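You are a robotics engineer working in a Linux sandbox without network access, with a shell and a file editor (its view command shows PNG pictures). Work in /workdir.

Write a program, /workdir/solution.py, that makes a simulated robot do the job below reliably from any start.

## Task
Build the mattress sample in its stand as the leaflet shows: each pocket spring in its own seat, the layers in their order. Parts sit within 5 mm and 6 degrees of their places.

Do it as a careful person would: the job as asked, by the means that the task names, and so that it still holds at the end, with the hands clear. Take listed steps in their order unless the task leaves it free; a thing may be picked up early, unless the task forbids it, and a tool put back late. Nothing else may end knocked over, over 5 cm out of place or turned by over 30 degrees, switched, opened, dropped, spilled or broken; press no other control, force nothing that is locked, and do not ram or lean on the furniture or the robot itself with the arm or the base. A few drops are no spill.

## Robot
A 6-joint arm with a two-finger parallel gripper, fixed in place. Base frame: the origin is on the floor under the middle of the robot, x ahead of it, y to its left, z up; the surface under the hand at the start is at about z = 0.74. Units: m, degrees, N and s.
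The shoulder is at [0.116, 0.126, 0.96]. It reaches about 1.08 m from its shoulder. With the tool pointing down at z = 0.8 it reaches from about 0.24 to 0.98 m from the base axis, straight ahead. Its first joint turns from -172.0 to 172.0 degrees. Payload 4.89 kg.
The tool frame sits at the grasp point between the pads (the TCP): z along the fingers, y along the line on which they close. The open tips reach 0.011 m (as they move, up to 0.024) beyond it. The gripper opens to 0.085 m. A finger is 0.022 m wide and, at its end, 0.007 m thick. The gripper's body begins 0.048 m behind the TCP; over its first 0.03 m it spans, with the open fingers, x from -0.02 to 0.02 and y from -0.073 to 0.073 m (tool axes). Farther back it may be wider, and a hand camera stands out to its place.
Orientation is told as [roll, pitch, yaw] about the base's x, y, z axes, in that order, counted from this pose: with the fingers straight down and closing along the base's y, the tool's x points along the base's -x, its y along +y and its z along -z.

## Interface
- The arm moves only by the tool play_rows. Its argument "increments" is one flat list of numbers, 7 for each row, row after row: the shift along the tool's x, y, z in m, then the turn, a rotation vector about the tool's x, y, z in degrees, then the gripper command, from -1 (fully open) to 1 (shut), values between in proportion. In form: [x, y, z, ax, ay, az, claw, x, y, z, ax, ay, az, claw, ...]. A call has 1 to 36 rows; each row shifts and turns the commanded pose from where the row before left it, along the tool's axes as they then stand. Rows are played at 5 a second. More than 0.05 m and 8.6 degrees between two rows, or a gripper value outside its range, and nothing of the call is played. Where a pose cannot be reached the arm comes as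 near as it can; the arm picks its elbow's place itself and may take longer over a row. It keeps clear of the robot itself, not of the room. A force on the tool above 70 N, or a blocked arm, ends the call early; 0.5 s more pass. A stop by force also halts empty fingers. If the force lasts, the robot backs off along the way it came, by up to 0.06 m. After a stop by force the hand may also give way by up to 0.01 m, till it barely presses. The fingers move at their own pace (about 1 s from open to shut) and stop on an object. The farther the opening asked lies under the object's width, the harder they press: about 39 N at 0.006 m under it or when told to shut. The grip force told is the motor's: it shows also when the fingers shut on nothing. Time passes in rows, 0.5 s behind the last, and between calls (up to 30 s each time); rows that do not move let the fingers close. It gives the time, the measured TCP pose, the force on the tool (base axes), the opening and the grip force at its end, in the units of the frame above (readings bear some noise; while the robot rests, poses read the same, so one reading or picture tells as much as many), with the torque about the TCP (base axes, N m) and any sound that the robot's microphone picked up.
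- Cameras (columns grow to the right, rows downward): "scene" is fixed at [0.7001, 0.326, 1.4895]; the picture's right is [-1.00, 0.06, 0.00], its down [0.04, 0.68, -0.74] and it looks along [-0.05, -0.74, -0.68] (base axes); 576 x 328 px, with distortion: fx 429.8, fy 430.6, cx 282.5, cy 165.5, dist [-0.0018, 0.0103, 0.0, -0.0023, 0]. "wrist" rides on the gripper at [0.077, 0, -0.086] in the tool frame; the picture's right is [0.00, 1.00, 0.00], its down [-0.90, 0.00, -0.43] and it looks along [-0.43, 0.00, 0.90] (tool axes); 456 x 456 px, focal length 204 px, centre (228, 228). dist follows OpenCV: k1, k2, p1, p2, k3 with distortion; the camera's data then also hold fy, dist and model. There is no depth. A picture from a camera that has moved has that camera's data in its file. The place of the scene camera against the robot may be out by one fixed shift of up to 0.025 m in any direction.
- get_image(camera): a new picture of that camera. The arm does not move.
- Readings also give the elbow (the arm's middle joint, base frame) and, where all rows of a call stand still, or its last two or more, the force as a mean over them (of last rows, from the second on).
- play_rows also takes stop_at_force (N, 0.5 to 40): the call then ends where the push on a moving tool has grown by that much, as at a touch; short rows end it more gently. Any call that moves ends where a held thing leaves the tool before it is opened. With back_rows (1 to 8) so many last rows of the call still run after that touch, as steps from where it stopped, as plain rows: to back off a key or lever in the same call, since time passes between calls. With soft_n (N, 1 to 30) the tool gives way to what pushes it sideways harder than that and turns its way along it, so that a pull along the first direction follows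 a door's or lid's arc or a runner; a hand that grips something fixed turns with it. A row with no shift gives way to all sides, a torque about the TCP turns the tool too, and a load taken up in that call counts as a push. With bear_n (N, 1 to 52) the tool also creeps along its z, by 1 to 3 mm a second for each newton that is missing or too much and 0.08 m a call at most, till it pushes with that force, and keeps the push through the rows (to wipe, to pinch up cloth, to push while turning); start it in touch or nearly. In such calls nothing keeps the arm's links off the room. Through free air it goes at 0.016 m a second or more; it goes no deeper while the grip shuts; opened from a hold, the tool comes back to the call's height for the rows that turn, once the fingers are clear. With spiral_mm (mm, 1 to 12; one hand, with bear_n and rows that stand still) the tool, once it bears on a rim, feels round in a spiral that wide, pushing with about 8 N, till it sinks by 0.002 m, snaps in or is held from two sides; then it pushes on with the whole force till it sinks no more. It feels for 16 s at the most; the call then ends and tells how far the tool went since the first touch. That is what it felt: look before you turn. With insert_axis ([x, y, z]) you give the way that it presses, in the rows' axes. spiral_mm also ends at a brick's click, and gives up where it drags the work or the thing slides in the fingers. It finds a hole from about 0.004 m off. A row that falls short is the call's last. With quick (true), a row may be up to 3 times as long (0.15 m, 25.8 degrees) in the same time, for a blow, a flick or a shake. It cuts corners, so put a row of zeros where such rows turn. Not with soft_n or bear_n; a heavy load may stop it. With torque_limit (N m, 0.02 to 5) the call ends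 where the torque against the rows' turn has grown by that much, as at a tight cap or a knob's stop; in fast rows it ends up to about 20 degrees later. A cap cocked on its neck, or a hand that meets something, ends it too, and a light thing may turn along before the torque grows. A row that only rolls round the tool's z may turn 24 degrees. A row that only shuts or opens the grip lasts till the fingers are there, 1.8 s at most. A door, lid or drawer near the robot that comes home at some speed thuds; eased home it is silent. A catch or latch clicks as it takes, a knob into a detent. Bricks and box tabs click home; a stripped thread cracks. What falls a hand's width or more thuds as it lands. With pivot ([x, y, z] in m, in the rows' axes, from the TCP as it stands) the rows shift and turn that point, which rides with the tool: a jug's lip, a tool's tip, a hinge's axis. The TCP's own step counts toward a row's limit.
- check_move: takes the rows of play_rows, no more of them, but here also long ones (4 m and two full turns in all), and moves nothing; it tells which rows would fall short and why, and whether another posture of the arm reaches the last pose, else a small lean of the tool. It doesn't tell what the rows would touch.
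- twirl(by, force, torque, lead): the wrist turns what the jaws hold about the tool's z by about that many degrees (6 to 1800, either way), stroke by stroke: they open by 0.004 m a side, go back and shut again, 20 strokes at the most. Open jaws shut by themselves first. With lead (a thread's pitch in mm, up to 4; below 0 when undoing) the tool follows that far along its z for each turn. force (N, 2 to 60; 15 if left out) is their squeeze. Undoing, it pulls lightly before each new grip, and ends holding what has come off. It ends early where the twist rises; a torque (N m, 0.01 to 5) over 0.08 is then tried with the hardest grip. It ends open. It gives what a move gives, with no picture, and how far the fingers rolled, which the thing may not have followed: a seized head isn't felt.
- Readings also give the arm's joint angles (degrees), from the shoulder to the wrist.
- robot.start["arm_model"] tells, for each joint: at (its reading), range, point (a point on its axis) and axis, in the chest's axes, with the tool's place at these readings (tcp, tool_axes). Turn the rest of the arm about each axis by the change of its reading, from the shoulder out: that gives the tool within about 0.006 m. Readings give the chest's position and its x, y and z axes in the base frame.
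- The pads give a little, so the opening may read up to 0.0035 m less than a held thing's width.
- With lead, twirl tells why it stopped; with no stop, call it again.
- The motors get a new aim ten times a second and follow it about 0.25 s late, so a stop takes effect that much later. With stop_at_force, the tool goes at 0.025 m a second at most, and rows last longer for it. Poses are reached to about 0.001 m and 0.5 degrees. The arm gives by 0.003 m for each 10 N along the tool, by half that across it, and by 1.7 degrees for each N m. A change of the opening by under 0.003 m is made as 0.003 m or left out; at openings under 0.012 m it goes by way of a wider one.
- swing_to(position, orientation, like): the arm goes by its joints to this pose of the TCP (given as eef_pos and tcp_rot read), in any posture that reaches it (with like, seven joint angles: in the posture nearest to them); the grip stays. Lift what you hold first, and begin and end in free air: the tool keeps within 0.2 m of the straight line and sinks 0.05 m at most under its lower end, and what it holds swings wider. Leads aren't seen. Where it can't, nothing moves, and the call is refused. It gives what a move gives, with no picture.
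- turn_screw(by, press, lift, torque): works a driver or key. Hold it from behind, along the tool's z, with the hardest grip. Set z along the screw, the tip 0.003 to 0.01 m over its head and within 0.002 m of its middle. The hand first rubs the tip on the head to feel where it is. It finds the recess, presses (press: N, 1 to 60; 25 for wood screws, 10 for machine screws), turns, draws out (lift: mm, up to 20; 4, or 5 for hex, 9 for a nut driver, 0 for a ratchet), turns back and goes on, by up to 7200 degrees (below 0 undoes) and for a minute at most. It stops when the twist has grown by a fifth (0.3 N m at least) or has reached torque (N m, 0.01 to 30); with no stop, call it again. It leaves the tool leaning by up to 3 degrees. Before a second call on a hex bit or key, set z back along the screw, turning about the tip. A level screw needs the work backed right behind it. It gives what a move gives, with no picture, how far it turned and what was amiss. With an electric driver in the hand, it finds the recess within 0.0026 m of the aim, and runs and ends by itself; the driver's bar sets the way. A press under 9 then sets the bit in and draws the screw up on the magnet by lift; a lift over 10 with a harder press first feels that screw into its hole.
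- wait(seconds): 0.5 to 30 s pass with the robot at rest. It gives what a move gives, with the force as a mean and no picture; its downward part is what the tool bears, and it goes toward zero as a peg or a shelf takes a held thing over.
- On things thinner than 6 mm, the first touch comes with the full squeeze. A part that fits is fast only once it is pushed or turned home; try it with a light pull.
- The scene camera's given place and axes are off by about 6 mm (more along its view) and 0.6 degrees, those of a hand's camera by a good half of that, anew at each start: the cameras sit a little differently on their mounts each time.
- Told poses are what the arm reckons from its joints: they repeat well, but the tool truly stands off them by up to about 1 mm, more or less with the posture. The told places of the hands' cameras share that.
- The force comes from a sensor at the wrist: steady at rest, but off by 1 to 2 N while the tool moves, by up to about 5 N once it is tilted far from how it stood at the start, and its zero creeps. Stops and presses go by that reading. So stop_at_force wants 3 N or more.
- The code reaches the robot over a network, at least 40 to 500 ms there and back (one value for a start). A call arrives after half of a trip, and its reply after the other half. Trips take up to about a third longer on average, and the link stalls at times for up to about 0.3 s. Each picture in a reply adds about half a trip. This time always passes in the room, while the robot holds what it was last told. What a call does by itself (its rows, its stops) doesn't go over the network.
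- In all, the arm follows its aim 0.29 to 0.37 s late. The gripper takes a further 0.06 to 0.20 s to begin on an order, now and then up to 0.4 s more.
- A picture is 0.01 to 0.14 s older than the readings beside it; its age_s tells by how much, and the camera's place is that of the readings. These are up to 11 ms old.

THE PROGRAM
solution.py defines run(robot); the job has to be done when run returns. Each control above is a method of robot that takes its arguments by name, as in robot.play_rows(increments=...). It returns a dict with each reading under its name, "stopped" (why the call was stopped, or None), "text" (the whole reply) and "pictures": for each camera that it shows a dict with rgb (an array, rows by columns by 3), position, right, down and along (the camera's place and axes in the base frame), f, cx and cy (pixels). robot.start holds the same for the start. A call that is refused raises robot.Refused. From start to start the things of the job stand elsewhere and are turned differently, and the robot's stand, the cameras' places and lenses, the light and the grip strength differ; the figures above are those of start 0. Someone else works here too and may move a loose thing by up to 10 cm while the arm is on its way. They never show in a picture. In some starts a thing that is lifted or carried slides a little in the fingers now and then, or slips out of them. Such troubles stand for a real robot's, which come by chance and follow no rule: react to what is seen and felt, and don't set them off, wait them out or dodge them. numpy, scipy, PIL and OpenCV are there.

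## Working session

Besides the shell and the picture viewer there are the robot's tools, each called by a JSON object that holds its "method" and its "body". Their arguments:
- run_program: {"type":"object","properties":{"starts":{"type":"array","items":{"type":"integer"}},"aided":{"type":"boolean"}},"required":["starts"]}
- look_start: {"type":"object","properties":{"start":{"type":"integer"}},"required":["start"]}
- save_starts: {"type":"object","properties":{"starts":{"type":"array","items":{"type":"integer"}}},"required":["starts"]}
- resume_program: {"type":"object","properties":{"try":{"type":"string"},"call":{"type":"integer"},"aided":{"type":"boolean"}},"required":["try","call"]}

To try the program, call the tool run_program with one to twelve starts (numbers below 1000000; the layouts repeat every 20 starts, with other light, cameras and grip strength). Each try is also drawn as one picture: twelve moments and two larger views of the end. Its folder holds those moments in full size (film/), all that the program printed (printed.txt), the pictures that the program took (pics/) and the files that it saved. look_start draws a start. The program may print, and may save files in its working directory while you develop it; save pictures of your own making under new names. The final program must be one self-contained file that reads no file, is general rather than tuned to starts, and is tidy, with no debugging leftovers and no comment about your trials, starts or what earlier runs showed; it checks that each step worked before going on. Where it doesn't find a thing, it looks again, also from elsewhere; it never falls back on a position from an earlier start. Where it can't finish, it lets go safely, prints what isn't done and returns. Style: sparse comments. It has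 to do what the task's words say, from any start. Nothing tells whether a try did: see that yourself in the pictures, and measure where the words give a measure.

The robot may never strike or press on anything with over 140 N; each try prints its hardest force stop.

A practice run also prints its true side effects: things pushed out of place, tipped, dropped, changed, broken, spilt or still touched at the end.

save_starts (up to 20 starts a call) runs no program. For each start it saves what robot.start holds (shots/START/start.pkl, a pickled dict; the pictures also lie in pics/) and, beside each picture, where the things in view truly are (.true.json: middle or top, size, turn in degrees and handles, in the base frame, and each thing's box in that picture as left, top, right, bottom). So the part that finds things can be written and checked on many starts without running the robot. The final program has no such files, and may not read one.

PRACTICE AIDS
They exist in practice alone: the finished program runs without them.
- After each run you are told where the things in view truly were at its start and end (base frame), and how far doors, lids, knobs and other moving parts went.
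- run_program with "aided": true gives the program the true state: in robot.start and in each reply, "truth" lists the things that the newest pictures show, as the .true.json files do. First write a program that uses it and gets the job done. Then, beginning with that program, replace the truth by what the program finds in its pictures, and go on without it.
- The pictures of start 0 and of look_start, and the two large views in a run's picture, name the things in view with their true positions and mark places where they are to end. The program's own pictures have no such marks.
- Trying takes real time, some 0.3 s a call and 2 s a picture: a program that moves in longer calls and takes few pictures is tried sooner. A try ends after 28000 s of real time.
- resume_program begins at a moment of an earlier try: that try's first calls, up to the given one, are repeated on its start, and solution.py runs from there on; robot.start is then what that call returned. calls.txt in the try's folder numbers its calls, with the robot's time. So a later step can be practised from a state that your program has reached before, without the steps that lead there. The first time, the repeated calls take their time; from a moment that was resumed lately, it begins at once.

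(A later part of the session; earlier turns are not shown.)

```bash
cd /workdir && cat runs/008_start4/o.txt
```

```text
[0.0, 0.0, 0.0, 0.0, -0.0, 0.0] [0.0, 0.0, 0.0, 0.0, -0.0, 0.0] [-0.43, -0.87, -0.04, 0.09, -0.05, 0.03]
[-0.15, 0.0, -0.1, 0.0, -0.0, 0.0] [-0.15, 0.0, -0.2, 0.0, -0.0, 0.0] [-0.48, -0.66, -0.43, 0.08, -0.05, 0.04]
[-0.45, -0.5, -0.4, 0.0, -0.0, 0.0] [-0.45, -0.5, -0.4, 0.0, -0.0, 0.0] [-0.7, -1.04, -0.45, 0.08, -0.07, 0.02]
[-0.45, -0.4, -0.4, 0.0, -0.0, -0.3] [-0.45, -0.4, -0.4, 0.0, -0.0, -0.3] [-0.71, -1.04, -0.55, 0.08, -0.07, -0.28]
[-0.46, -0.4, -0.4, -0.0, 0.0, -0.1] [-0.46, -0.4, -0.4, -0.0, 0.0, -0.1] [-0.79, -1.1, -0.54, 0.07, -0.05, -0.08]
[-0.45, -0.4, -0.4, -0.0, 0.0, 0.0] [-0.45, -0.4, -0.4, -0.0, 0.0, 0.0] [-0.98, -1.06, -0.44, 0.08, -0.06, 0.03]
[0.2, 0.06, 0.0, -0.29, 0.05, 0.1] [0.07, -0.13, 0.0, -0.29, 0.05, 0.0] [-0.79, -0.14, -0.15, -0.28, -0.01, 0.09]
[0.14, -0.45, 0.2, -0.09, 0.05, -0.0] [0.14, -0.45, 0.2, -0.09, 0.05, -0.0] [-1.05, -0.66, 0.13, -0.17, -0.03, 0.06]
[0.09, -0.35, 0.0, -0.09, 0.05, -0.0] [0.04, -0.26, 0.1, -0.09, 0.05, -0.0] [-0.67, -0.36, 0.03, -0.14, -0.03, 0.07]
[0.18, 0.3, 0.09, 0.09, -0.05, -0.1] [0.18, 0.3, -0.01, 0.09, -0.05, 0.0] [0.53, -0.34, 0.22, 0.19, 0.04, 0.01]
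[-0.24, -0.09, 0.19, 0.09, -0.05, 0.0] [-0.19, -0.01, 0.19, 0.09, -0.05, 0.0] [-0.01, -0.91, 0.1, 0.19, 0.03, 0.01]
[-0.19, -0.01, 0.19, 0.09, -0.35, 0.0] [-0.19, -0.01, 0.19, 0.09, -0.35, 0.0] [-0.01, -0.91, -0.0, 0.19, -0.27, 0.01]
```

View /workdir/pics/w.png

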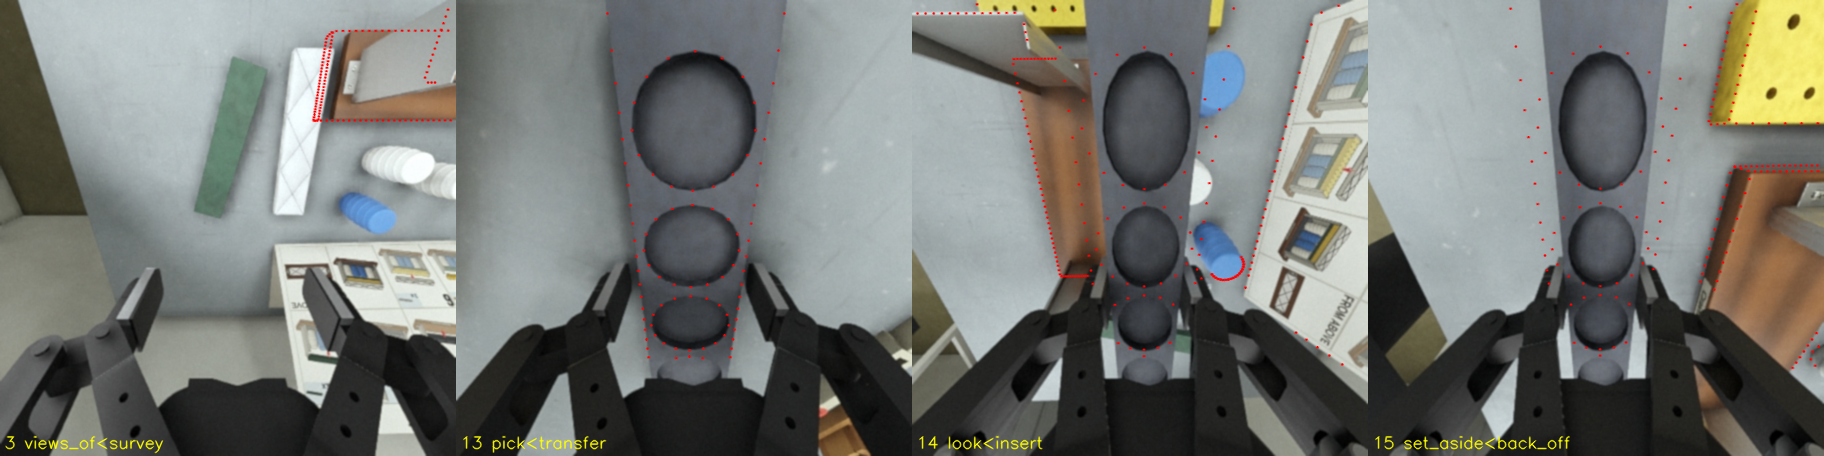

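```bash
cd /workdir && ls && wc -l src/* && cat build.sh && cat src/a_shapes.py
```

```text
__pycache__
build.sh
dev
pics
runs
shots
solution.py
src
start0
  290 src/a_shapes.py
  235 src/b_vision.py
  183 src/c_world.py
   98 src/d_arm.py
  198 src/e_plan.py
  308 src/f_job.py
   64 src/z_debug.py
 1376 total
#!/bin/sh
cd /workdir
if [ "$1" = dev ]; then cat src/[a-z]_*.py > solution.py; else cat src/[a-y]_*.py > solution.py; fi
python3 -m py_compile solution.py && wc -l solution.py
"""Builds the mattress sample: base foam, four pocket springs, felt, latex, quilted top.

Poses are 4x4 matrices in the base frame. Things are found by colour, measured by
fitting their outlines to wrist pictures, and moved along collision-checked paths.
"""
from functools import lru_cache
from itertools import islice, product

import cv2
import numpy as np
from scipy.spatial.transform import Rotation

TABLE = 0.74
BOARD = 0.022
RIM = 0.182
SEATS = (-0.081, -0.027, 0.027, 0.081)
SEAT_DEPTH = 0.006
OPEN, READY, SHUT = 0.085, 0.072, 0.04
DOWN = np.diag([-1.0, 1.0, -1.0, 1.0])
STEP, HOLE, SEAM, RIDGE = range(4)
UP = ([0, 0, 1], [0, 0, 1])


# ---------------------------------------------------------------- geometry

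def pose(xyz=(0, 0, 0), yaw=0.0, pitch=0.0, roll=0.0):
    T = np.eye(4)
    T[:3, :3] = Rotation.from_euler("xyz", [roll, pitch, yaw], degrees=True).as_matrix()
    T[:3, 3] = xyz
    return T


def inverse(T):
    return np.linalg.inv(T)


def apply(T, points):
    return points @ np.swapaxes(T[..., :3, :3], -1, -2) + T[..., None, :3, 3]


def shifted(T, by):
    T = T.copy()
    T[..., :3, 3] += by
    return T


def from_twist(twist):
    T = np.zeros(twist.shape[:-1] + (4, 4)) + np.eye(4)
    T[..., :3, :3] = Rotation.from_rotvec(twist[..., 3:]).as_matrix()
    T[..., :3, 3] = twist[..., :3]
    return T


def to_twist(T):
    return np.r_[T[:3, 3], Rotation.from_matrix(T[:3, :3]).as_rotvec()]


def raised(T, by):
    return shifted(T, (0, 0, by))


def unit(v):
    return v / np.maximum(np.linalg.norm(v, axis=-1, keepdims=True), 1e-9)


def wrap(angle):
    return (angle + 180) % 360 - 180


def heading(T):
    return np.degrees(np.arctan2(T[1, 0], T[0, 0]))


def tilt(T):
    return np.degrees(np.arccos(np.clip(T[2, 2], -1, 1)))


def apart(A, B):
    return np.linalg.norm(A[:3, 3] - B[:3, 3])


def turn_between(A, B):
    return np.degrees(np.arccos(np.clip(((A[:3, :3] * B[:3, :3]).sum() - 1) / 2, -1, 1)))


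def grid(*axes):
    return np.stack(np.meshgrid(*axes, indexing="ij"), -1).reshape(-1, len(axes))


def ring(radius, z, count, x=0.0, y=0.0):
    a = np.arange(count) * 2 * np.pi / count
    return np.c_[x + radius * np.cos(a), y + radius * np.sin(a), np.full(count, z)]


def ramp(v, low, high):
    return np.clip((v - low) / (high - low), 0, 1)


class Solid:
    """A box whose upright edges may be rounded."""

    def __init__(self, T, half, rounding=0.0):
        self.T, self.half, self.rounding = T, np.asarray(half, float), rounding
        self.extent = np.abs(T[:3, :3]) @ self.half

    @classmethod
    def between(cls, a, b, rounding=0.0):
        a, b = np.array(a), np.array(b)
        return cls(pose((a + b) / 2), np.abs(b - a) / 2, rounding)

    def moved(self, T):
        return Solid(T @ self.T, self.half, self.rounding)

    def distance(self, points):
        q = np.abs((points - self.T[:3, 3]) @ self.T[:3, :3]) - self.half
        x, y, z = q[..., 0] + self.rounding, q[..., 1] + self.rounding, q[..., 2]
        plan = np.hypot(np.maximum(x, 0), np.maximum(y, 0)) + np.minimum(np.maximum(x, y), 0) - self.rounding
        return np.hypot(np.maximum(plan, 0), np.maximum(z, 0)) + np.minimum(np.maximum(plan, z), 0)

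    def depth(self, eye, rays):
        """Where rays from the eye enter the solid; infinite where they miss."""
        origin = (eye - self.T[:3, 3]) @ self.T[:3, :3]
        along = rays @ self.T[:3, :3] + 1e-9
        half = self.half - [0.1 * self.rounding, 0.1 * self.rounding, 0]
        a, b = (-half - origin) / along, (half - origin) / along
        enter, leave = np.minimum(a, b).max(-1), np.maximum(a, b).min(-1)
        return np.where((enter < leave) & (leave > 0), enter, np.inf)

    def surface(self, step):
        axes = [np.linspace(-h, h, max(2, int(np.ceil(2 * h / step)) + 1)) for h in self.half]
        points = grid(*axes)
        points = points[(np.abs(points) > self.half - 1e-6).any(1)]
        if self.rounding:
            core = self.half[:2] - self.rounding
            centre = np.clip(points[:, :2], -core, core)
            out = points[:, :2] - centre
            points[:, :2] = centre + unit(out) * np.minimum(np.linalg.norm(out, axis=1), self.rounding)[:, None]
        return apply(self.T, points)


def clearance(points, solids, least=0.04):
    """The least distance from the points to the solids, where it lies under the given one."""
    points = points.reshape(-1, 3)
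    low, high = points.min(0) - least, points.max(0) + least
    for solid in solids:
        centre = solid.T[:3, 3]
        if (centre + solid.extent > low).all() and (centre - solid.extent < high).all():
            near = points[(np.abs(points - centre) < solid.extent + max(least, 0)).all(1)]
            least = solid.distance(near).min(initial=least)
    return least


# ---------------------------------------------------------------- shapes

def edge(a, b, faces, kind=STEP, step=0.007):
    """Samples of a straight edge: point, tangent, the two face normals, kind."""
    a, b = np.array(a, float), np.array(b, float)
    count = max(2, round(np.linalg.norm(b - a) / step))
    points = a + (np.arange(count)[:, None] + 0.5) / count * (b - a)
    return np.c_[points, np.tile(np.r_[unit(b - a), faces[0], faces[1], kind], (count, 1))]


def box_edges(half, centre=(0, 0, 0)):
    axes, rows = np.eye(3), []
    for k, s, t in product(range(3), (-1, 1), (-1, 1)):
        u, v = s * axes[(k + 1) % 3], t * axes[(k + 2) % 3]
        ends = centre + (u + v - axes[k]) * half, centre + (u + v + axes[k]) * half
        rows.append(edge(*ends, (u, v), step=(0.009, 0.004, 0.008)[k]))
    return np.vstack(rows)


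def hole(x, y, z, radius, count):
    out = ring(1.0, 0.0, count)
    return np.c_[out * radius + [x, y, z], np.cross([0, 0, 1], out), np.tile([0, 0, 1, 0, 0, 1, HOLE], (count, 1))]


class Faceted:
    round = False
    one_sided = False

    def __init__(self, edges, solids):
        self.edges, self.solids = edges, solids

    def outline(self, view, T):
        """Visible edge samples in the shape's frame: points, tangents, kinds."""
        e = self.edges
        sight = unit(apply(inverse(T), view.eye[None]) - e[:, :3])
        seen = np.maximum((sight * e[:, 6:9]).sum(1), (sight * e[:, 9:12]).sum(1)) > 0.05
        return e[seen, :3], e[seen, 3:6], e[seen, 12].astype(int)


class Layer(Faceted):
    width = 0.056

    def __init__(self, name, colour, height, marks=(), bevel=0.0008):
        self.name, self.colour, self.height, self.one_sided = name, colour, height, bool(marks)
        half = np.array([0.128, self.width / 2, height / 2])
        super().__init__(np.vstack([box_edges(half - [0, 0, bevel]), *marks]), [Solid(pose(), half)])
        self.hull = self.solids[0].surface(0.02)
        self.inside = grid(np.linspace(-0.118, 0.118, 9), (-0.019, 0.019), (height / 2 - 0.004,))
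        self.around = np.r_[grid(np.linspace(-0.11, 0.11, 5), (-0.043, 0.043), (0,)), grid((-0.143, 0.143), (-0.015, 0.015), (0,))]


class Spring:
    round = True
    one_sided = False
    width = 0.051
    height = 0.1

    def __init__(self, colour):
        self.name, self.colour = colour + " spring", colour
        self.solids = [Solid(pose(), (0.0255, 0.0255, 0.05), 0.0255)]
        levels = np.linspace(-0.0485, 0.0485, 9)
        profile = [(0.0257 - 0.0048 * (z / 0.05) ** 2, z) for z in levels] + [(0.0195, -0.05), (0.0195, 0.05)]
        self.skin = np.vstack([ring(r, z, 48) for r, z in profile])
        self.hull = self.skin[::4]
        self.inside = np.vstack([ring(0.014, z, 4) for z in (-0.038, -0.012, 0.015)] + [ring(0.014, 0.045, 6)])
        self.around = np.vstack([ring(0.036, z, 7) for z in (-0.02, 0.045)])

    def outline(self, view, T):
        """The silhouette, sampled evenly in the picture."""
        uv = view.project(apply(T, self.skin))[0].astype(np.float32)
        order = cv2.convexHull(uv, returnPoints=False)[:, 0]
        order = np.r_[order, order[0]]
        run = np.r_[0, np.cumsum(np.linalg.norm(np.diff(uv[order], axis=0), axis=1))]
        at = np.linspace(0, run[-1], 64, endpoint=False)
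        points = np.stack([np.interp(at, run, c) for c in self.skin[order].T], 1)
        return points, unit(np.roll(points, -1, 0) - np.roll(points, 1, 0)), np.full(len(points), STEP)


def stand_shape():
    half = np.array([0.155, 0.055, BOARD / 2])
    edges = [box_edges(half - [0, 0, 0.0008], np.array([0, 0, BOARD / 2 + 0.0003]))]
    solids = [Solid(pose((0, 0, BOARD / 2)), half)]
    for s in (-1, 1):
        edges.append(edge((s * 0.1325, -0.031, RIM), (s * 0.1325, 0.031, RIM), UP, RIDGE, 0.004))
        edges += [edge((s * 0.121, t * 0.0325, RIM), (s * 0.13, t * 0.0325, RIM), UP, RIDGE, 0.003) for t in (-1, 1)]
        solids.append(Solid.between((s * 0.131, -0.034, BOARD), (s * 0.134, 0.034, RIM)))
        solids += [Solid.between((s * 0.119, t * 0.031, BOARD), (s * 0.134, t * 0.034, RIM)) for t in (-1, 1)]
    shape = Faceted(np.vstack(edges), solids)
    shape.colour = "wood"
    shape.inside = np.r_[grid(np.linspace(-0.14, 0.14, 9), (-0.043, 0.043), (BOARD,)), grid((-0.06, 0, 0.06), (0,), (BOARD,))]
    shape.around = np.r_[grid(np.linspace(-0.13, 0.13, 5), (-0.08, 0.08), (BOARD,)), grid((-0.18, 0.18), (-0.03, 0.03), (BOARD,))]
    return shape


def leaflet_shape():
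    """The sheet leans back from the middle of its lower edge, the origin."""
    lean = pose((0, 0, 0.005), roll=-30)
    front = lean[:3, :3] @ [0, -1, 0]
    corners = apply(lean, np.array([[-0.21, 0, 0], [0.21, 0, 0], [0.21, 0, 0.297], [-0.21, 0, 0.297]]))
    edges = [edge(corners[i - 1], corners[i], (front, front), step=0.015) for i in range(4)]
    shape = Faceted(np.vstack(edges), [Solid.between((-0.21, 0, 0), (0.21, 0.09, 0.297)).moved(lean)])
    shape.colour = "print"
    shape.inside = apply(lean, grid(np.linspace(-0.185, 0.185, 7), (0,), (0.03, 0.08, 0.15)))
    shape.around = np.r_[grid(np.linspace(-0.2, 0.2, 7), (-0.04,), (0,)), apply(lean, grid((-0.25, 0.25), (0,), (0.02, 0.05, 0.08)))]
    return shape


FOAM = Layer("base foam", "slate", 0.024, [hole(x, 0, 0.012, 0.0237, 16) for x in SEATS])
FELT = Layer("felt pad", "green", 0.016)
LATEX = Layer("latex layer", "yellow", 0.024)
QUILT = Layer("quilted top", "white", 0.026, bevel=0.0038, marks=[
    edge((x - 0.036, -s * 0.0236, 0.01), (x + 0.036, s * 0.0236, 0.01), UP, SEAM, 0.012)
    for x in (-0.0853, 0, 0.0853) for s in (-1, 1)])
BLUE, WHITE = Spring("blue"), Spring("white")
STAND, LEAFLET = stand_shape(), leaflet_shape()


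def tip_travel(opening):
    """How much further the fingertips reach than when fully open."""
    return np.sqrt(0.0572 ** 2 - (opening / 2 - 0.005) ** 2) - 0.0432


def hand_solids(opening):
    """The gripper, its camera and the last arm link in the tool frame."""
    y, out = opening / 2, tip_travel(opening)
    knuckle = max(0.0665, 0.0305 + y)
    solids = [Solid.between((-0.02, -0.036, -0.08), (0.02, 0.036, -0.05)),
              Solid.between((-0.039, -0.039, -0.29), (0.039, 0.039, -0.078), 0.039),
              Solid.between((-0.055, -0.019, -0.112), (-0.03, 0.019, -0.077)),
              Solid.between((0.035, -0.008, -0.128), (0.08, 0.008, -0.102)),
              Solid.between((0.066, -0.015, -0.118), (0.101, 0.015, -0.087))]
    for s in (-1, 1):
        solids += [Solid.between((-0.011, s * y, -0.028 + out), (0.011, s * (y + 0.0075), 0.011 + out)),
                   Solid.between((-0.014, s * (y + 0.001), -0.04 + out), (0.014, s * (y + 0.016), -0.025 + out)),
                   Solid.between((-0.02, s * (y - 0.004), -0.06), (0.02, s * (y + 0.02), -0.031 + out)),
                   Solid.between((-0.014, s * y, -0.06), (0.014, s * (y + 0.031), -0.033 + out)),
                   Solid.between((-0.02, s * 0.02, -0.095), (0.02, s * knuckle, -0.053))]
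    return solids
```

```bash
cd /workdir && cat src/b_vision.py
```

```text
# ---------------------------------------------------------------- vision

FLAT = (0.03, 0.03, 0.0002, 0.03, 0.03, 10)
FREE = (0.01, 0.01, 0.01, 8, 8, 8)
GOOD, POOR = 0.75, 0.5
RANDOM = np.random.default_rng(0)


class View:
    COARSE = 3

    def __init__(self, picture, tool=None, opening=OPEN, mount=None):
        self.rgb = cv2.GaussianBlur(np.asarray(picture["rgb"], np.float32), (0, 0), 0.6)
        self.told = pose(picture["position"])
        axes = np.c_[picture["right"], picture["down"], picture["along"]]
        self.told[:3, :3] = Rotation.from_matrix(axes).as_matrix()
        self.focal = np.array([picture["f"], picture.get("fy", picture["f"])])
        self.centre = np.array([picture["cx"], picture["cy"]]) - 0.5
        self.size = np.array(self.rgb.shape[1::-1])
        self.radial = picture.get("dist", (0, 0))[:2]
        self.tool = tool
        self.hand = [] if tool is None else [s.moved(tool) for s in hand_solids(opening)]
        self.grey, self.maps = np.median(self.rgb.reshape(-1, 3), 0), {}
        self.set_mount(np.eye(4) if mount is None else mount)
        self.hide([])

    def set_mount(self, mount):
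        self.camera = self.told @ mount
        self.eye = self.camera[:3, 3]
        u, v = np.meshgrid(*[np.arange(0, n, self.COARSE) + 1.0 for n in self.size])
        self.rays = np.dstack([(np.dstack([u, v]) - self.centre) / self.focal, np.ones_like(u)]) @ self.camera[:3, :3].T
        self.depths = {}

    def project(self, points):
        q = (points - self.eye) @ self.camera[:3, :3]
        xy = q[..., :2] / np.maximum(q[..., 2:], 0.01)
        if any(self.radial):
            r2 = np.minimum((xy ** 2).sum(-1, keepdims=True), 1)
            xy = xy * (1 + self.radial[0] * r2 + self.radial[1] * r2 ** 2)
        return xy * self.focal + self.centre, q[..., 2]

    def hide(self, solids):
        """Notes how far the camera sees before the hand or these solids block it."""
        reach = np.full(self.rays.shape[:2], 9, np.float32)
        for solid in self.hand + solids:
            if solid.distance(self.eye) > 0.012:
                if solid not in self.depths:
                    self.depths[solid] = solid.depth(self.eye, self.rays).astype(np.float32)
                reach = np.minimum(reach, self.depths[solid])
        self.reach = cv2.erode(reach, np.ones((3, 3), np.uint8))

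    def sight(self, points):
        """The pixels of points, and whether each is in the open."""
        uv, depth = self.project(points)
        pixel = np.clip(np.rint(uv), 0, self.size - 1).astype(int)
        u, v = pixel[..., 0], pixel[..., 1]
        framed = ((uv > 3) & (uv < self.size - 4)).all(-1) & (depth > 0.02)
        return u, v, framed & (depth < self.reach[v // self.COARSE, u // self.COARSE] + 0.012)

    def balance(self, table_points):
        u, v, seen = self.sight(table_points)
        if seen.sum() > 20:
            self.grey, self.maps = np.median(self.rgb[v[seen], u[seen]], 0), {}

    def likeness(self, colour):
        """How well each pixel, taken against the table's grey, fits the colour."""
        rgb = np.log((cv2.GaussianBlur(self.rgb, (0, 0), 1.0) + 4) / (self.grey + 4))
        light, red, blue = rgb.mean(2), rgb[..., 0] - rgb[..., 1], rgb[..., 2] - rgb[..., 1]
        if colour == "blue":
            return ramp(blue - red, 0.25, 0.42)
        if colour == "green":
            return ramp(-red, 0.06, 0.14) * ramp(-blue, 0.02, 0.09)
        if colour == "yellow":
            return ramp(-blue - 2 * np.maximum(red, 0), 0.12, 0.28) * ramp(light, -0.9, -0.6) * ramp(red, -0.12, -0.06)
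        if colour == "wood":
            return ramp(red, 0.08, 0.18) * ramp(red - blue, 0.2, 0.4) * ramp(red + 0.4 * blue, -0.05, 0.05)
        if colour == "slate":
            return ramp(-light, 0.12, 0.3) * ramp(blue, -0.01, 0.05) * ramp(red - blue, -0.35, -0.25)
        if colour == "print":
            detail = np.abs(rgb - cv2.GaussianBlur(rgb, (0, 0), 3)).mean(2)
            return ramp(cv2.GaussianBlur(np.minimum(detail, 0.03), (0, 0), 5), 0.008, 0.016)
        bright = min(0.3, 0.9 * np.log(255 / self.grey.mean()))
        return ramp(light, 0.05 * bright, bright) * ramp(-np.hypot(red, blue), -0.16, -0.08)

    def find_edges(self, points, tangents, kinds, span):
        """Offsets across an outline to the edges that the picture shows, with their strength."""
        uv = self.project(points)[0]
        along = unit(self.project(points + 0.0005 * tangents)[0] - uv)
        across = np.c_[-along[:, 1], along[:, 0]]
        steps = np.arange(-span - 1.5, span + 1.6, 0.5)
        line = uv[:, None] + steps[:, None] * across[:, None]
        profile = sum(cv2.remap(self.rgb, (line + k * along[:, None]).astype(np.float32), None, cv2.INTER_LINEAR,
                                borderMode=cv2.BORDER_REPLICATE) for k in (-1.5, 0, 1.5)) / 3
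        level = profile.mean((1, 2))[:, None] + 40
        slope = profile[:, 3:-1] - profile[:, 1:-3]
        grey = profile.mean(2)
        dip = (grey[:, 4:] + grey[:, :-4]) / 2 - grey[:, 2:-2]
        responses = (np.sqrt((slope ** 2).mean(2)), slope.mean(2), 2 * dip, -dip)
        response = np.maximum(np.choose(kinds[:, None], responses), 0) / level
        left, mid, right = response[:, :-2], response[:, 1:-1], response[:, 2:]
        strength = ramp(mid, 0.005, 1) ** 0.5 * ((mid >= left) & (mid > right))
        offsets = steps[3:-3] + 0.25 * (left - right) / np.minimum(left - 2 * mid + right, -1e-9)
        best = np.arange(len(uv)), (strength * np.exp(-(steps[3:-3] / span) ** 2)).argmax(1)
        return across, np.clip(offsets[best], -span, span), ramp(mid[best], 0.008, 0.035) * (strength[best] > 0)


def edge_terms(shape, T, view, span):
    """Per outline sample: offset in pixels, weight, and derivatives by the shape's and the camera's pose."""
    local, tangents, kinds = shape.outline(view, T)
    seen = view.sight(apply(T, local))[2]
    if seen.sum() < 4:
        return np.zeros(0), np.zeros(0), np.zeros((0, 12)), len(local)
    local, points = local[seen], apply(T, local[seen])
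    across, offset, weight = view.find_edges(points, tangents[seen] @ T[:3, :3].T, kinds[seen], span)
    q = (points - view.eye) @ view.camera[:3, :3]
    g = np.c_[across * view.focal, -(across * view.focal * q[:, :2]).sum(1) / q[:, 2]] / q[:, 2:]
    own = g @ view.camera[:3, :3].T @ T[:3, :3]
    return offset, weight, np.c_[own, np.cross(local, own), -g, -np.cross(q, g)], len(seen)


def all_terms(shape, T, views, span):
    terms = [edge_terms(shape, T, view, span) for view in views]
    return [np.concatenate([t[k] for t in terms]) for k in range(3)]


def robust_step(offset, weight, J, prior, drift, span):
    step, scale, J = np.zeros(len(prior)), 0.3 + 0.5 * span, J[:, :len(prior)]
    for _ in range(4):
        w = weight / (1 + ((offset - J @ step) / scale) ** 2) ** 2
        step = np.linalg.solve((J.T * w) @ J + np.diag(prior), J.T @ (w * offset) - prior * drift)
    return step


def prior_of(spread):
    return 1 / np.r_[spread[:3], np.radians(spread[3:])] ** 2


def fit(shape, guess, views, spread, spans=(6, 4, 3, 2, 2)):
    """Refines a pose. spread: how far it may be off along (m) and about (degrees) its own axes."""
    T = guess
    for span in spans:
        step = robust_step(*all_terms(shape, T, views, span), prior_of(spread), to_twist(inverse(guess) @ T), span)
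        T = T @ from_twist(step)
    return T


def support(shape, T, views):
    """The share of the visible outline that lies on edges; low where little of it shows."""
    terms = [edge_terms(shape, T, v, 2) for v in views]
    agree = sum((w * np.exp(-(d / 1.4) ** 2)).sum() for d, w, _, _ in terms)
    return agree / max(sum(len(t[0]) for t in terms), 0.25 * max(t[3] for t in terms), 1)


def exposure(shape, T, views):
    """The share of the outline that the best view would show."""
    return max(view.sight(apply(T, shape.outline(view, T)[0]))[2].mean() for view in views)


def calibrate(guess, views):
    """Fits the stand and the wrist camera's seat on its mount together."""
    T, mount = guess, np.eye(4)
    prior = np.r_[prior_of(FLAT), prior_of((0.003, 0.003, 0.004, 0.3, 0.3, 0.3))]
    for span in (12, 10, 8, 6, 4, 3, 2, 2):
        drift = np.r_[to_twist(inverse(guess) @ T), to_twist(mount)]
        step = robust_step(*all_terms(STAND, T, views, span), prior, drift, span)
        T, mount = T @ from_twist(step[:6]), mount @ from_twist(step[6:])
        for view in views:
            view.set_mount(mount)
    return T, mount


def coloured(points, views, colour):
    """Mean likeness of each row of points over the views that show them, and how many do."""
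    total = count = 0
    for view in views:
        if colour not in view.maps:
            view.maps[colour] = view.likeness(colour)
        u, v, seen = view.sight(points)
        total, count = total + (view.maps[colour][v, u] * seen).sum(-1), count + seen.sum(-1)
    return total / np.maximum(count, 1), count / points.shape[-2]


def colour_merit(shape, poses, views):
    share, shown = coloured(apply(poses, shape.inside), views, shape.colour)
    return (share - 0.6 * coloured(apply(poses, shape.around), views, shape.colour)[0]) * np.minimum(shown / 0.6, 1)


def propose(shape, views, centres, turns, spread, count=10):
    """Distinct poses near the given centres and turns that the colours fit best."""
    core = shape.inside.mean(0) * [0, 0, 1] + np.r_[np.zeros((1, 3)), ring(0.012, 0, 4)]
    share, shown = coloured(centres[:, None] + core, views, shape.colour)
    centres = centres[(share > 0.5) & (shown > 0.5)]
    if not len(centres):
        return []
    picks = RANDOM.permutation(len(centres) * len(turns))[:60000]
    poses = shifted(turns[picks % len(turns)], centres[picks // len(turns)])
    poses = poses[np.argsort(-coloured(apply(poses, shape.inside[::3]), views, shape.colour)[0])[:12000]]
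    merit = colour_merit(shape, poses, views)
    marks = apply(poses, shape.inside[[0, -1]].mean(0) + np.outer((-1, 1), np.ptp(shape.inside, axis=0) / 2))
    jitter = np.minimum(np.r_[spread[:3], np.radians(spread[3:])], [0.008] * 3 + [0.12] * 3)
    chosen = []
    while len(chosen) < count and merit.max() > 0.1:
        best = merit.argmax()
        merit[np.linalg.norm(marks - marks[best], axis=2).max(1) < 0.025] = 0
        T = poses[best]
        for scale in (1, 1, 0.6, 0.6, 0.3, 0.3):
            tries = T @ from_twist(RANDOM.normal(size=(150, 6)) * jitter * scale * (np.arange(150) > 0)[:, None])
            T = tries[colour_merit(shape, tries, views).argmax()]
        chosen.append(T)
    return chosen


def rate(shape, T, views):
    return support(shape, T, views) * ramp(coloured(apply(T, shape.inside), views, shape.colour)[0], 0.1, 0.5)


def search(shape, views, centres, turns, spread, plausible=lambda T: True):
    """The rating and the pose of the best match for a shape."""
    guesses = propose(shape, views, centres, turns, spread)
    if shape.one_sided and spread is FREE:
        guesses += [T @ pose(roll=180) for T in guesses]
    fitted = filter(plausible, (fit(shape, T, views, spread, (8, 6, 4, 3, 2, 2)) for T in guesses))
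    return max(((rate(shape, T, views), T) for T in fitted), key=lambda c: c[0], default=(0, None))


def spins(step, full=180, start=0.0, pitch=0.0):
    return np.array([pose(yaw=start + yaw, pitch=pitch) for yaw in np.arange(0, full, step)])


def patch(T, x, y, heights, step):
    """Points over the table within ranges x and y of a frame."""
    points = apply(T, grid(np.arange(*x, step), np.arange(*y, step), np.zeros(1)))
    return np.vstack([np.c_[points[:, :2], np.full(len(points), TABLE + h)] for h in heights])
```

```bash
cd /workdir && cat src/c_world.py src/d_arm.py
```

```text
# ---------------------------------------------------------------- what is where

class Thing:
    def __init__(self, shape):
        self.shape, self.last_seen = shape, None
        self.put(None)

    def put(self, T):
        self.pose = T
        self.solids = [] if T is None else [s.moved(T) for s in self.shape.solids]
        self.last_seen = self.last_seen if T is None else T


def levelled(shape, T):
    """The same pose with z up where the shape allows, and a spring's y level."""
    if T[2, 2] < 0 and not shape.one_sided:
        T = T @ pose(roll=180)
    return T @ pose(yaw=np.degrees(np.arctan2(-T[2, 1], -T[2, 0]))) if shape.round else T


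def lies_flat(shape, T):
    return tilt(T) < 4 and abs(T[2, 3] - TABLE - shape.height / 2) < 0.004


def flattened(shape, T):
    return pose((*T[:2, 3], TABLE + shape.height / 2), heading(T))


def misfit(shape, T, place):
    """How far a part is from a place, in m and degrees."""
    D = inverse(place) @ levelled(shape, T)
    return apart(T, place), max(tilt(D), 0 if shape.round else abs(wrap(2 * heading(D)) / 2))


class World:
    STEPS = ((FOAM,), (WHITE, BLUE, BLUE, WHITE), (FELT,), (LATEX,), (QUILT,))

    def __init__(self):
        self.stand, self.leaflet = Thing(STAND), Thing(LEAFLET)
        self.parts = [Thing(shape) for step in self.STEPS for shape in step]

    def solids(self, without=None):
        return [s for thing in (self.stand, self.leaflet, *self.parts) if thing is not without for s in thing.solids]

    def places(self):
        """For each step of the leaflet, the shapes and their poses in the stand."""
        steps, level = [], BOARD
        for shapes in self.STEPS:
            frame, xs, height = self.stand.pose, (0,), shapes[0].height
            if shapes[0].round:
                xs, level, foam = SEATS, level - SEAT_DEPTH, self.holder(*steps[0][0])
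                if foam:
                    frame = pose((*foam.pose[:2, 3], TABLE), heading(frame) + wrap(2 * (heading(foam.pose) - heading(frame))) / 2)
            steps.append([(shape, frame @ pose((x, 0, level + height / 2))) for shape, x in zip(shapes, xs)])
            level += height
        return steps

    def progress(self):
        """The parts that sit right, and the next step's free places as (step, index)."""
        seated = []
        for number, step in enumerate(self.places()):
            holders = [self.holder(*place) for place in step]
            seated += filter(None, holders)
            if not all(holders):
                return seated, [(number, i) for i, holder in enumerate(holders) if not holder]
        return seated, []

    def place(self, slot):
        return self.places()[slot[0]][slot[1]]

    def holder(self, shape, place):
        for part in self.parts:
            if part.shape is shape and part.pose is not None:
                off, turn = misfit(shape, part.pose, place)
                if off < 0.0042 and turn < 4.5:
                    return part
        return None

    def in_stand(self, part):
        if part.pose is None:
            return False
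        points = apply(inverse(self.stand.pose) @ part.pose, part.shape.hull)
        return bool((np.abs(points[:, :2]) < (0.135, 0.036)).all(1).any())

    def covered(self, part):
        """Whether another part lies on this one."""
        above = apply(part.pose, part.shape.hull * 0.8) + np.outer((0.012, 0.025), (0, 0, 1))[:, None]
        higher = [p for p in self.parts if p.pose is not None and p.pose[2, 3] > part.pose[2, 3] + 0.008]
        return clearance(above, [s for p in higher for s in p.solids]) < 0

    def lost(self):
        return [part for part in self.parts if part.pose is None]

    def prepare(self, views, thing):
        for view in views:
            view.hide(self.solids(without=thing))

    def balance(self, view):
        view.hide(self.solids())
        view.balance(patch(self.stand.pose, (-0.55, 0.55), (-0.25, 0.3), (0,), 0.012))

    def move_stand(self, T):
        T = T if T[:2, 1] @ T[:2, 3] > 0 else T @ pose(yaw=180)
        if self.stand.pose is not None:
            change = T @ inverse(self.stand.pose)
            for part in filter(self.in_stand, self.parts):
                part.put(change @ part.pose)
        self.stand.put(T)

    def track_stand(self, views):
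        """Follows the stand; tells whether it was seen, or None where too little shows."""
        self.prepare(views, self.stand)
        if exposure(STAND, self.stand.pose, views) < 0.2:
            return None
        T = fit(STAND, self.stand.pose, views, (0.002, 0.002, 0.0002, 0.03, 0.03, 1))
        rating = support(STAND, T, views)
        if rating < GOOD - 0.1:
            near = patch(T, (-0.15, 0.15), (-0.15, 0.15), (0,), 0.008)
            rating, T = max((rating, T), search(STAND, views, near, spins(4), FLAT), key=lambda c: c[0])
        if rating > POOR:
            self.move_stand(T)
        return rating > POOR

    def find_leaflet(self, views):
        self.prepare(views, self.leaflet)
        behind = patch(self.stand.pose, (-0.35, 0.35), (0.12, 0.45), (0,), 0.015)
        rating, T = search(LEAFLET, views, behind, spins(5, 61, heading(self.stand.pose) - 30), FLAT)
        if rating > POOR:
            self.leaflet.put(T)

    def track(self, part, views):
        """Checks a part at its known pose; tells whether it is there, or None where too little shows."""
        self.prepare(views, part)
        shape, guess = part.shape, part.pose
        if exposure(shape, guess, views) < 0.45:
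            return None
        if lies_flat(shape, guess):
            T = fit(shape, flattened(shape, guess), views, FLAT)
        else:
            T = fit(shape, guess, views, (0.003, 0.003, 0.003, 2, 2, 2))
        rating = support(shape, T, views)
        if rating < GOOD or not self.plausible(part, T):
            return self.find(part, views, patch(flattened(shape, guess), (-0.16, 0.16), (-0.16, 0.16), (0,), 0.007), T)
        part.put(levelled(shape, T))
        return True

    def take_stock(self, views):
        """Checks the known things in views from several sides, and searches them for the others."""
        if self.leaflet.pose is None:
            self.find_leaflet(views)
        area = patch(self.stand.pose, (-0.75, 0.75), (-0.4, 0.55), (0,), 0.008)
        for part in self.parts[::-1]:
            if part.pose is not None:
                self.track(part, views)
        for part in sorted(self.lost(), key=lambda p: (p.shape.colour == "white", p.shape.round)):
            self.find(part, views, area, part.last_seen)

    def plausible(self, part, T):
        """Parts neither sink into the table nor into each other."""
        points = apply(T, part.shape.hull)
        return points[:, 2].min() > TABLE - 0.005 and clearance(points, self.solids(without=part)) > -0.009

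    def find(self, part, views, area, guess=None):
        """Looks for a part over an area: standing as usual first, then in any attitude."""
        self.prepare(views, part)
        shape = part.shape
        attitudes = [(area + [0, 0, shape.height / 2], spins(180 if shape.round else 4), FLAT)]
        if len(views) > 1:
            if shape.round:
                attitudes.append((area + [0, 0, shape.width / 2], spins(8, pitch=90), (0.0005, 0.02, 0.02, 10, 2, 0.1)))
            space = np.vstack([area[RANDOM.random(len(area)) < 0.5] + [0, 0, h] for h in np.arange(0.012, 0.22, 0.009)])
            turns = from_twist(np.c_[np.zeros((3000, 3)), Rotation.random(3000, random_state=0).as_rotvec()])
            attitudes.append((space, turns, FREE))
        best = (rate(shape, guess, views), guess) if guess is not None and self.plausible(part, guess) else (0, None)
        for centres, turns, spread in attitudes:
            found = search(shape, views, centres, turns, spread, lambda T: self.plausible(part, T))
            best = max(best, found, key=lambda c: c[0])
            if best[0] > GOOD:
                break
        part.put(levelled(shape, best[1]) if best[0] > POOR else None)
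        return part.pose is not None


# ---------------------------------------------------------------- the arm

class Trouble(Exception):
    """A step did not work; the job takes stock and tries again."""


@lru_cache(maxsize=None)
def hand_points(opening, step):
    return np.vstack([s.surface(step) for s in hand_solids(opening)])


def between(a, b, count):
    """Poses on the straight way from a to b, without a."""
    share = np.arange(1, count + 1)[:, None] / count
    T = a @ from_twist(share * np.r_[0, 0, 0, to_twist(inverse(a) @ b)[3:]])
    T[:, :3, 3] = a[:3, 3] + share * (b - a)[:3, 3]
    return T


class Arm:
    UPPER, FOREARM, SIDE, WRIST, HAND = 0.425, 0.392, 0.134, 0.1, 0.242
    # The first joint's limit beside the robot's mast, by the upper arm's lean.
    MAST = ((26, 35, 40, 46, 61), (-107, -112, -115, -121, -145))

    def __init__(self, robot):
        self.robot = robot
        self.base = np.add(robot.start["chest position"], robot.start["arm_model"]["point"][0])
        self.body = Solid.between((-0.15, -0.17, 0.5), (0.2, 0.17, 1.1))
        self.asked = OPEN
        self.read(robot.start)

    def read(self, reply):
        roll, pitch, yaw = reply["tcp_rot"]
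        self.tool = pose(reply["eef_pos"], yaw, pitch, roll) @ DOWN
        self.opening, self.squeeze = reply["width"], reply["grasp_force"]
        self.stopped = reply["stopped"]

    def posture(self, tools):
        """For tool poses: the margin to the arm's limits in degrees, the last joint, and points along the links."""
        along = tools[:, :3, 2]
        wrist = tools[:, :3, 3] - self.HAND * along - self.base
        radius = np.maximum(np.hypot(wrist[:, 0], wrist[:, 1]), 0.2)
        turn = np.arctan2(wrist[:, 1], wrist[:, 0]) - np.arcsin(self.SIDE / radius)
        out = np.c_[np.cos(turn), np.sin(turn), 0 * turn]
        left = np.cross([0, 0, 1], out)
        axis = unit(np.cross(along, left))
        end = wrist - self.WRIST * axis - self.SIDE * left
        span = np.linalg.norm(end, axis=1)
        rise = np.arccos(np.clip((self.UPPER ** 2 + span ** 2 - self.FOREARM ** 2) / (2 * self.UPPER * span), -1, 1))
        lean = np.arctan2((end * out).sum(1), end[:, 2]) - rise
        roll = np.degrees(np.arctan2((np.cross(tools[:, :3, 0], axis) * along).sum(1), -(axis * tools[:, :3, 0]).sum(1)))
        margin = np.min([np.degrees(turn) - np.interp(np.degrees(lean), *self.MAST), 2 * np.degrees(rise) - 12,
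                         172 - np.abs(roll), 200 * (radius - 0.3)], axis=0)
        elbow = self.UPPER * (np.sin(lean)[:, None] * out + np.cos(lean)[:, None] * [0, 0, 1])
        links = [wrist - 0.5 * self.WRIST * axis, end + self.SIDE * left, end + 0.06 * left, end, (2 * end + elbow) / 3]
        return margin, roll, np.stack(links, 1) + self.base

    def rows(self, path):
        steps = inverse(np.concatenate([self.tool[None], path[:-1]])) @ path
        turns = Rotation.from_matrix(steps[:, :3, :3]).as_rotvec(degrees=True)
        return np.c_[steps[:, :3, 3], turns, np.full(len(path), 1 - 2 * self.asked / OPEN)]

    def agrees(self, path):
        """Whether the robot's own check lets the path pass."""
        coarse = path[np.unique(np.linspace(0, len(path) - 1, 30).round().astype(int))]
        try:
            return "fall short" not in self.robot.check_move(increments=self.rows(coarse).ravel().tolist())["text"]
        except self.robot.Refused:
            return False

    def follow(self, path, **options):
        """Plays a path; ends early, with self.stopped set, at a touch or a slip."""
        rows = self.rows(np.concatenate([path, path[-1:]]))
        for start in range(0, len(rows), 36):
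            reply = self.robot.play_rows(increments=rows[start:start + 36].ravel().tolist(), **options)
            self.read(reply)
            if self.stopped:
                return
            if "out of reach" in reply["text"]:
                raise Trouble("a pose was out of reach")

    def go(self, goal, step=0.025, **options):
        count = int(max(apart(self.tool, goal) / step, turn_between(self.tool, goal) / 5)) + 1
        self.follow(between(self.tool, goal, count), **options)

    def feel(self, goal):
        """Goes slowly, and tells whether a touch ended the move."""
        self.go(goal, 0.005, stop_at_force=4)
        return bool(self.stopped)

    def grip(self, opening):
        self.asked = opening
        self.follow(self.tool[None])

    def picture(self, camera):
        return self.robot.get_image(camera=camera)["pictures"][camera]
```

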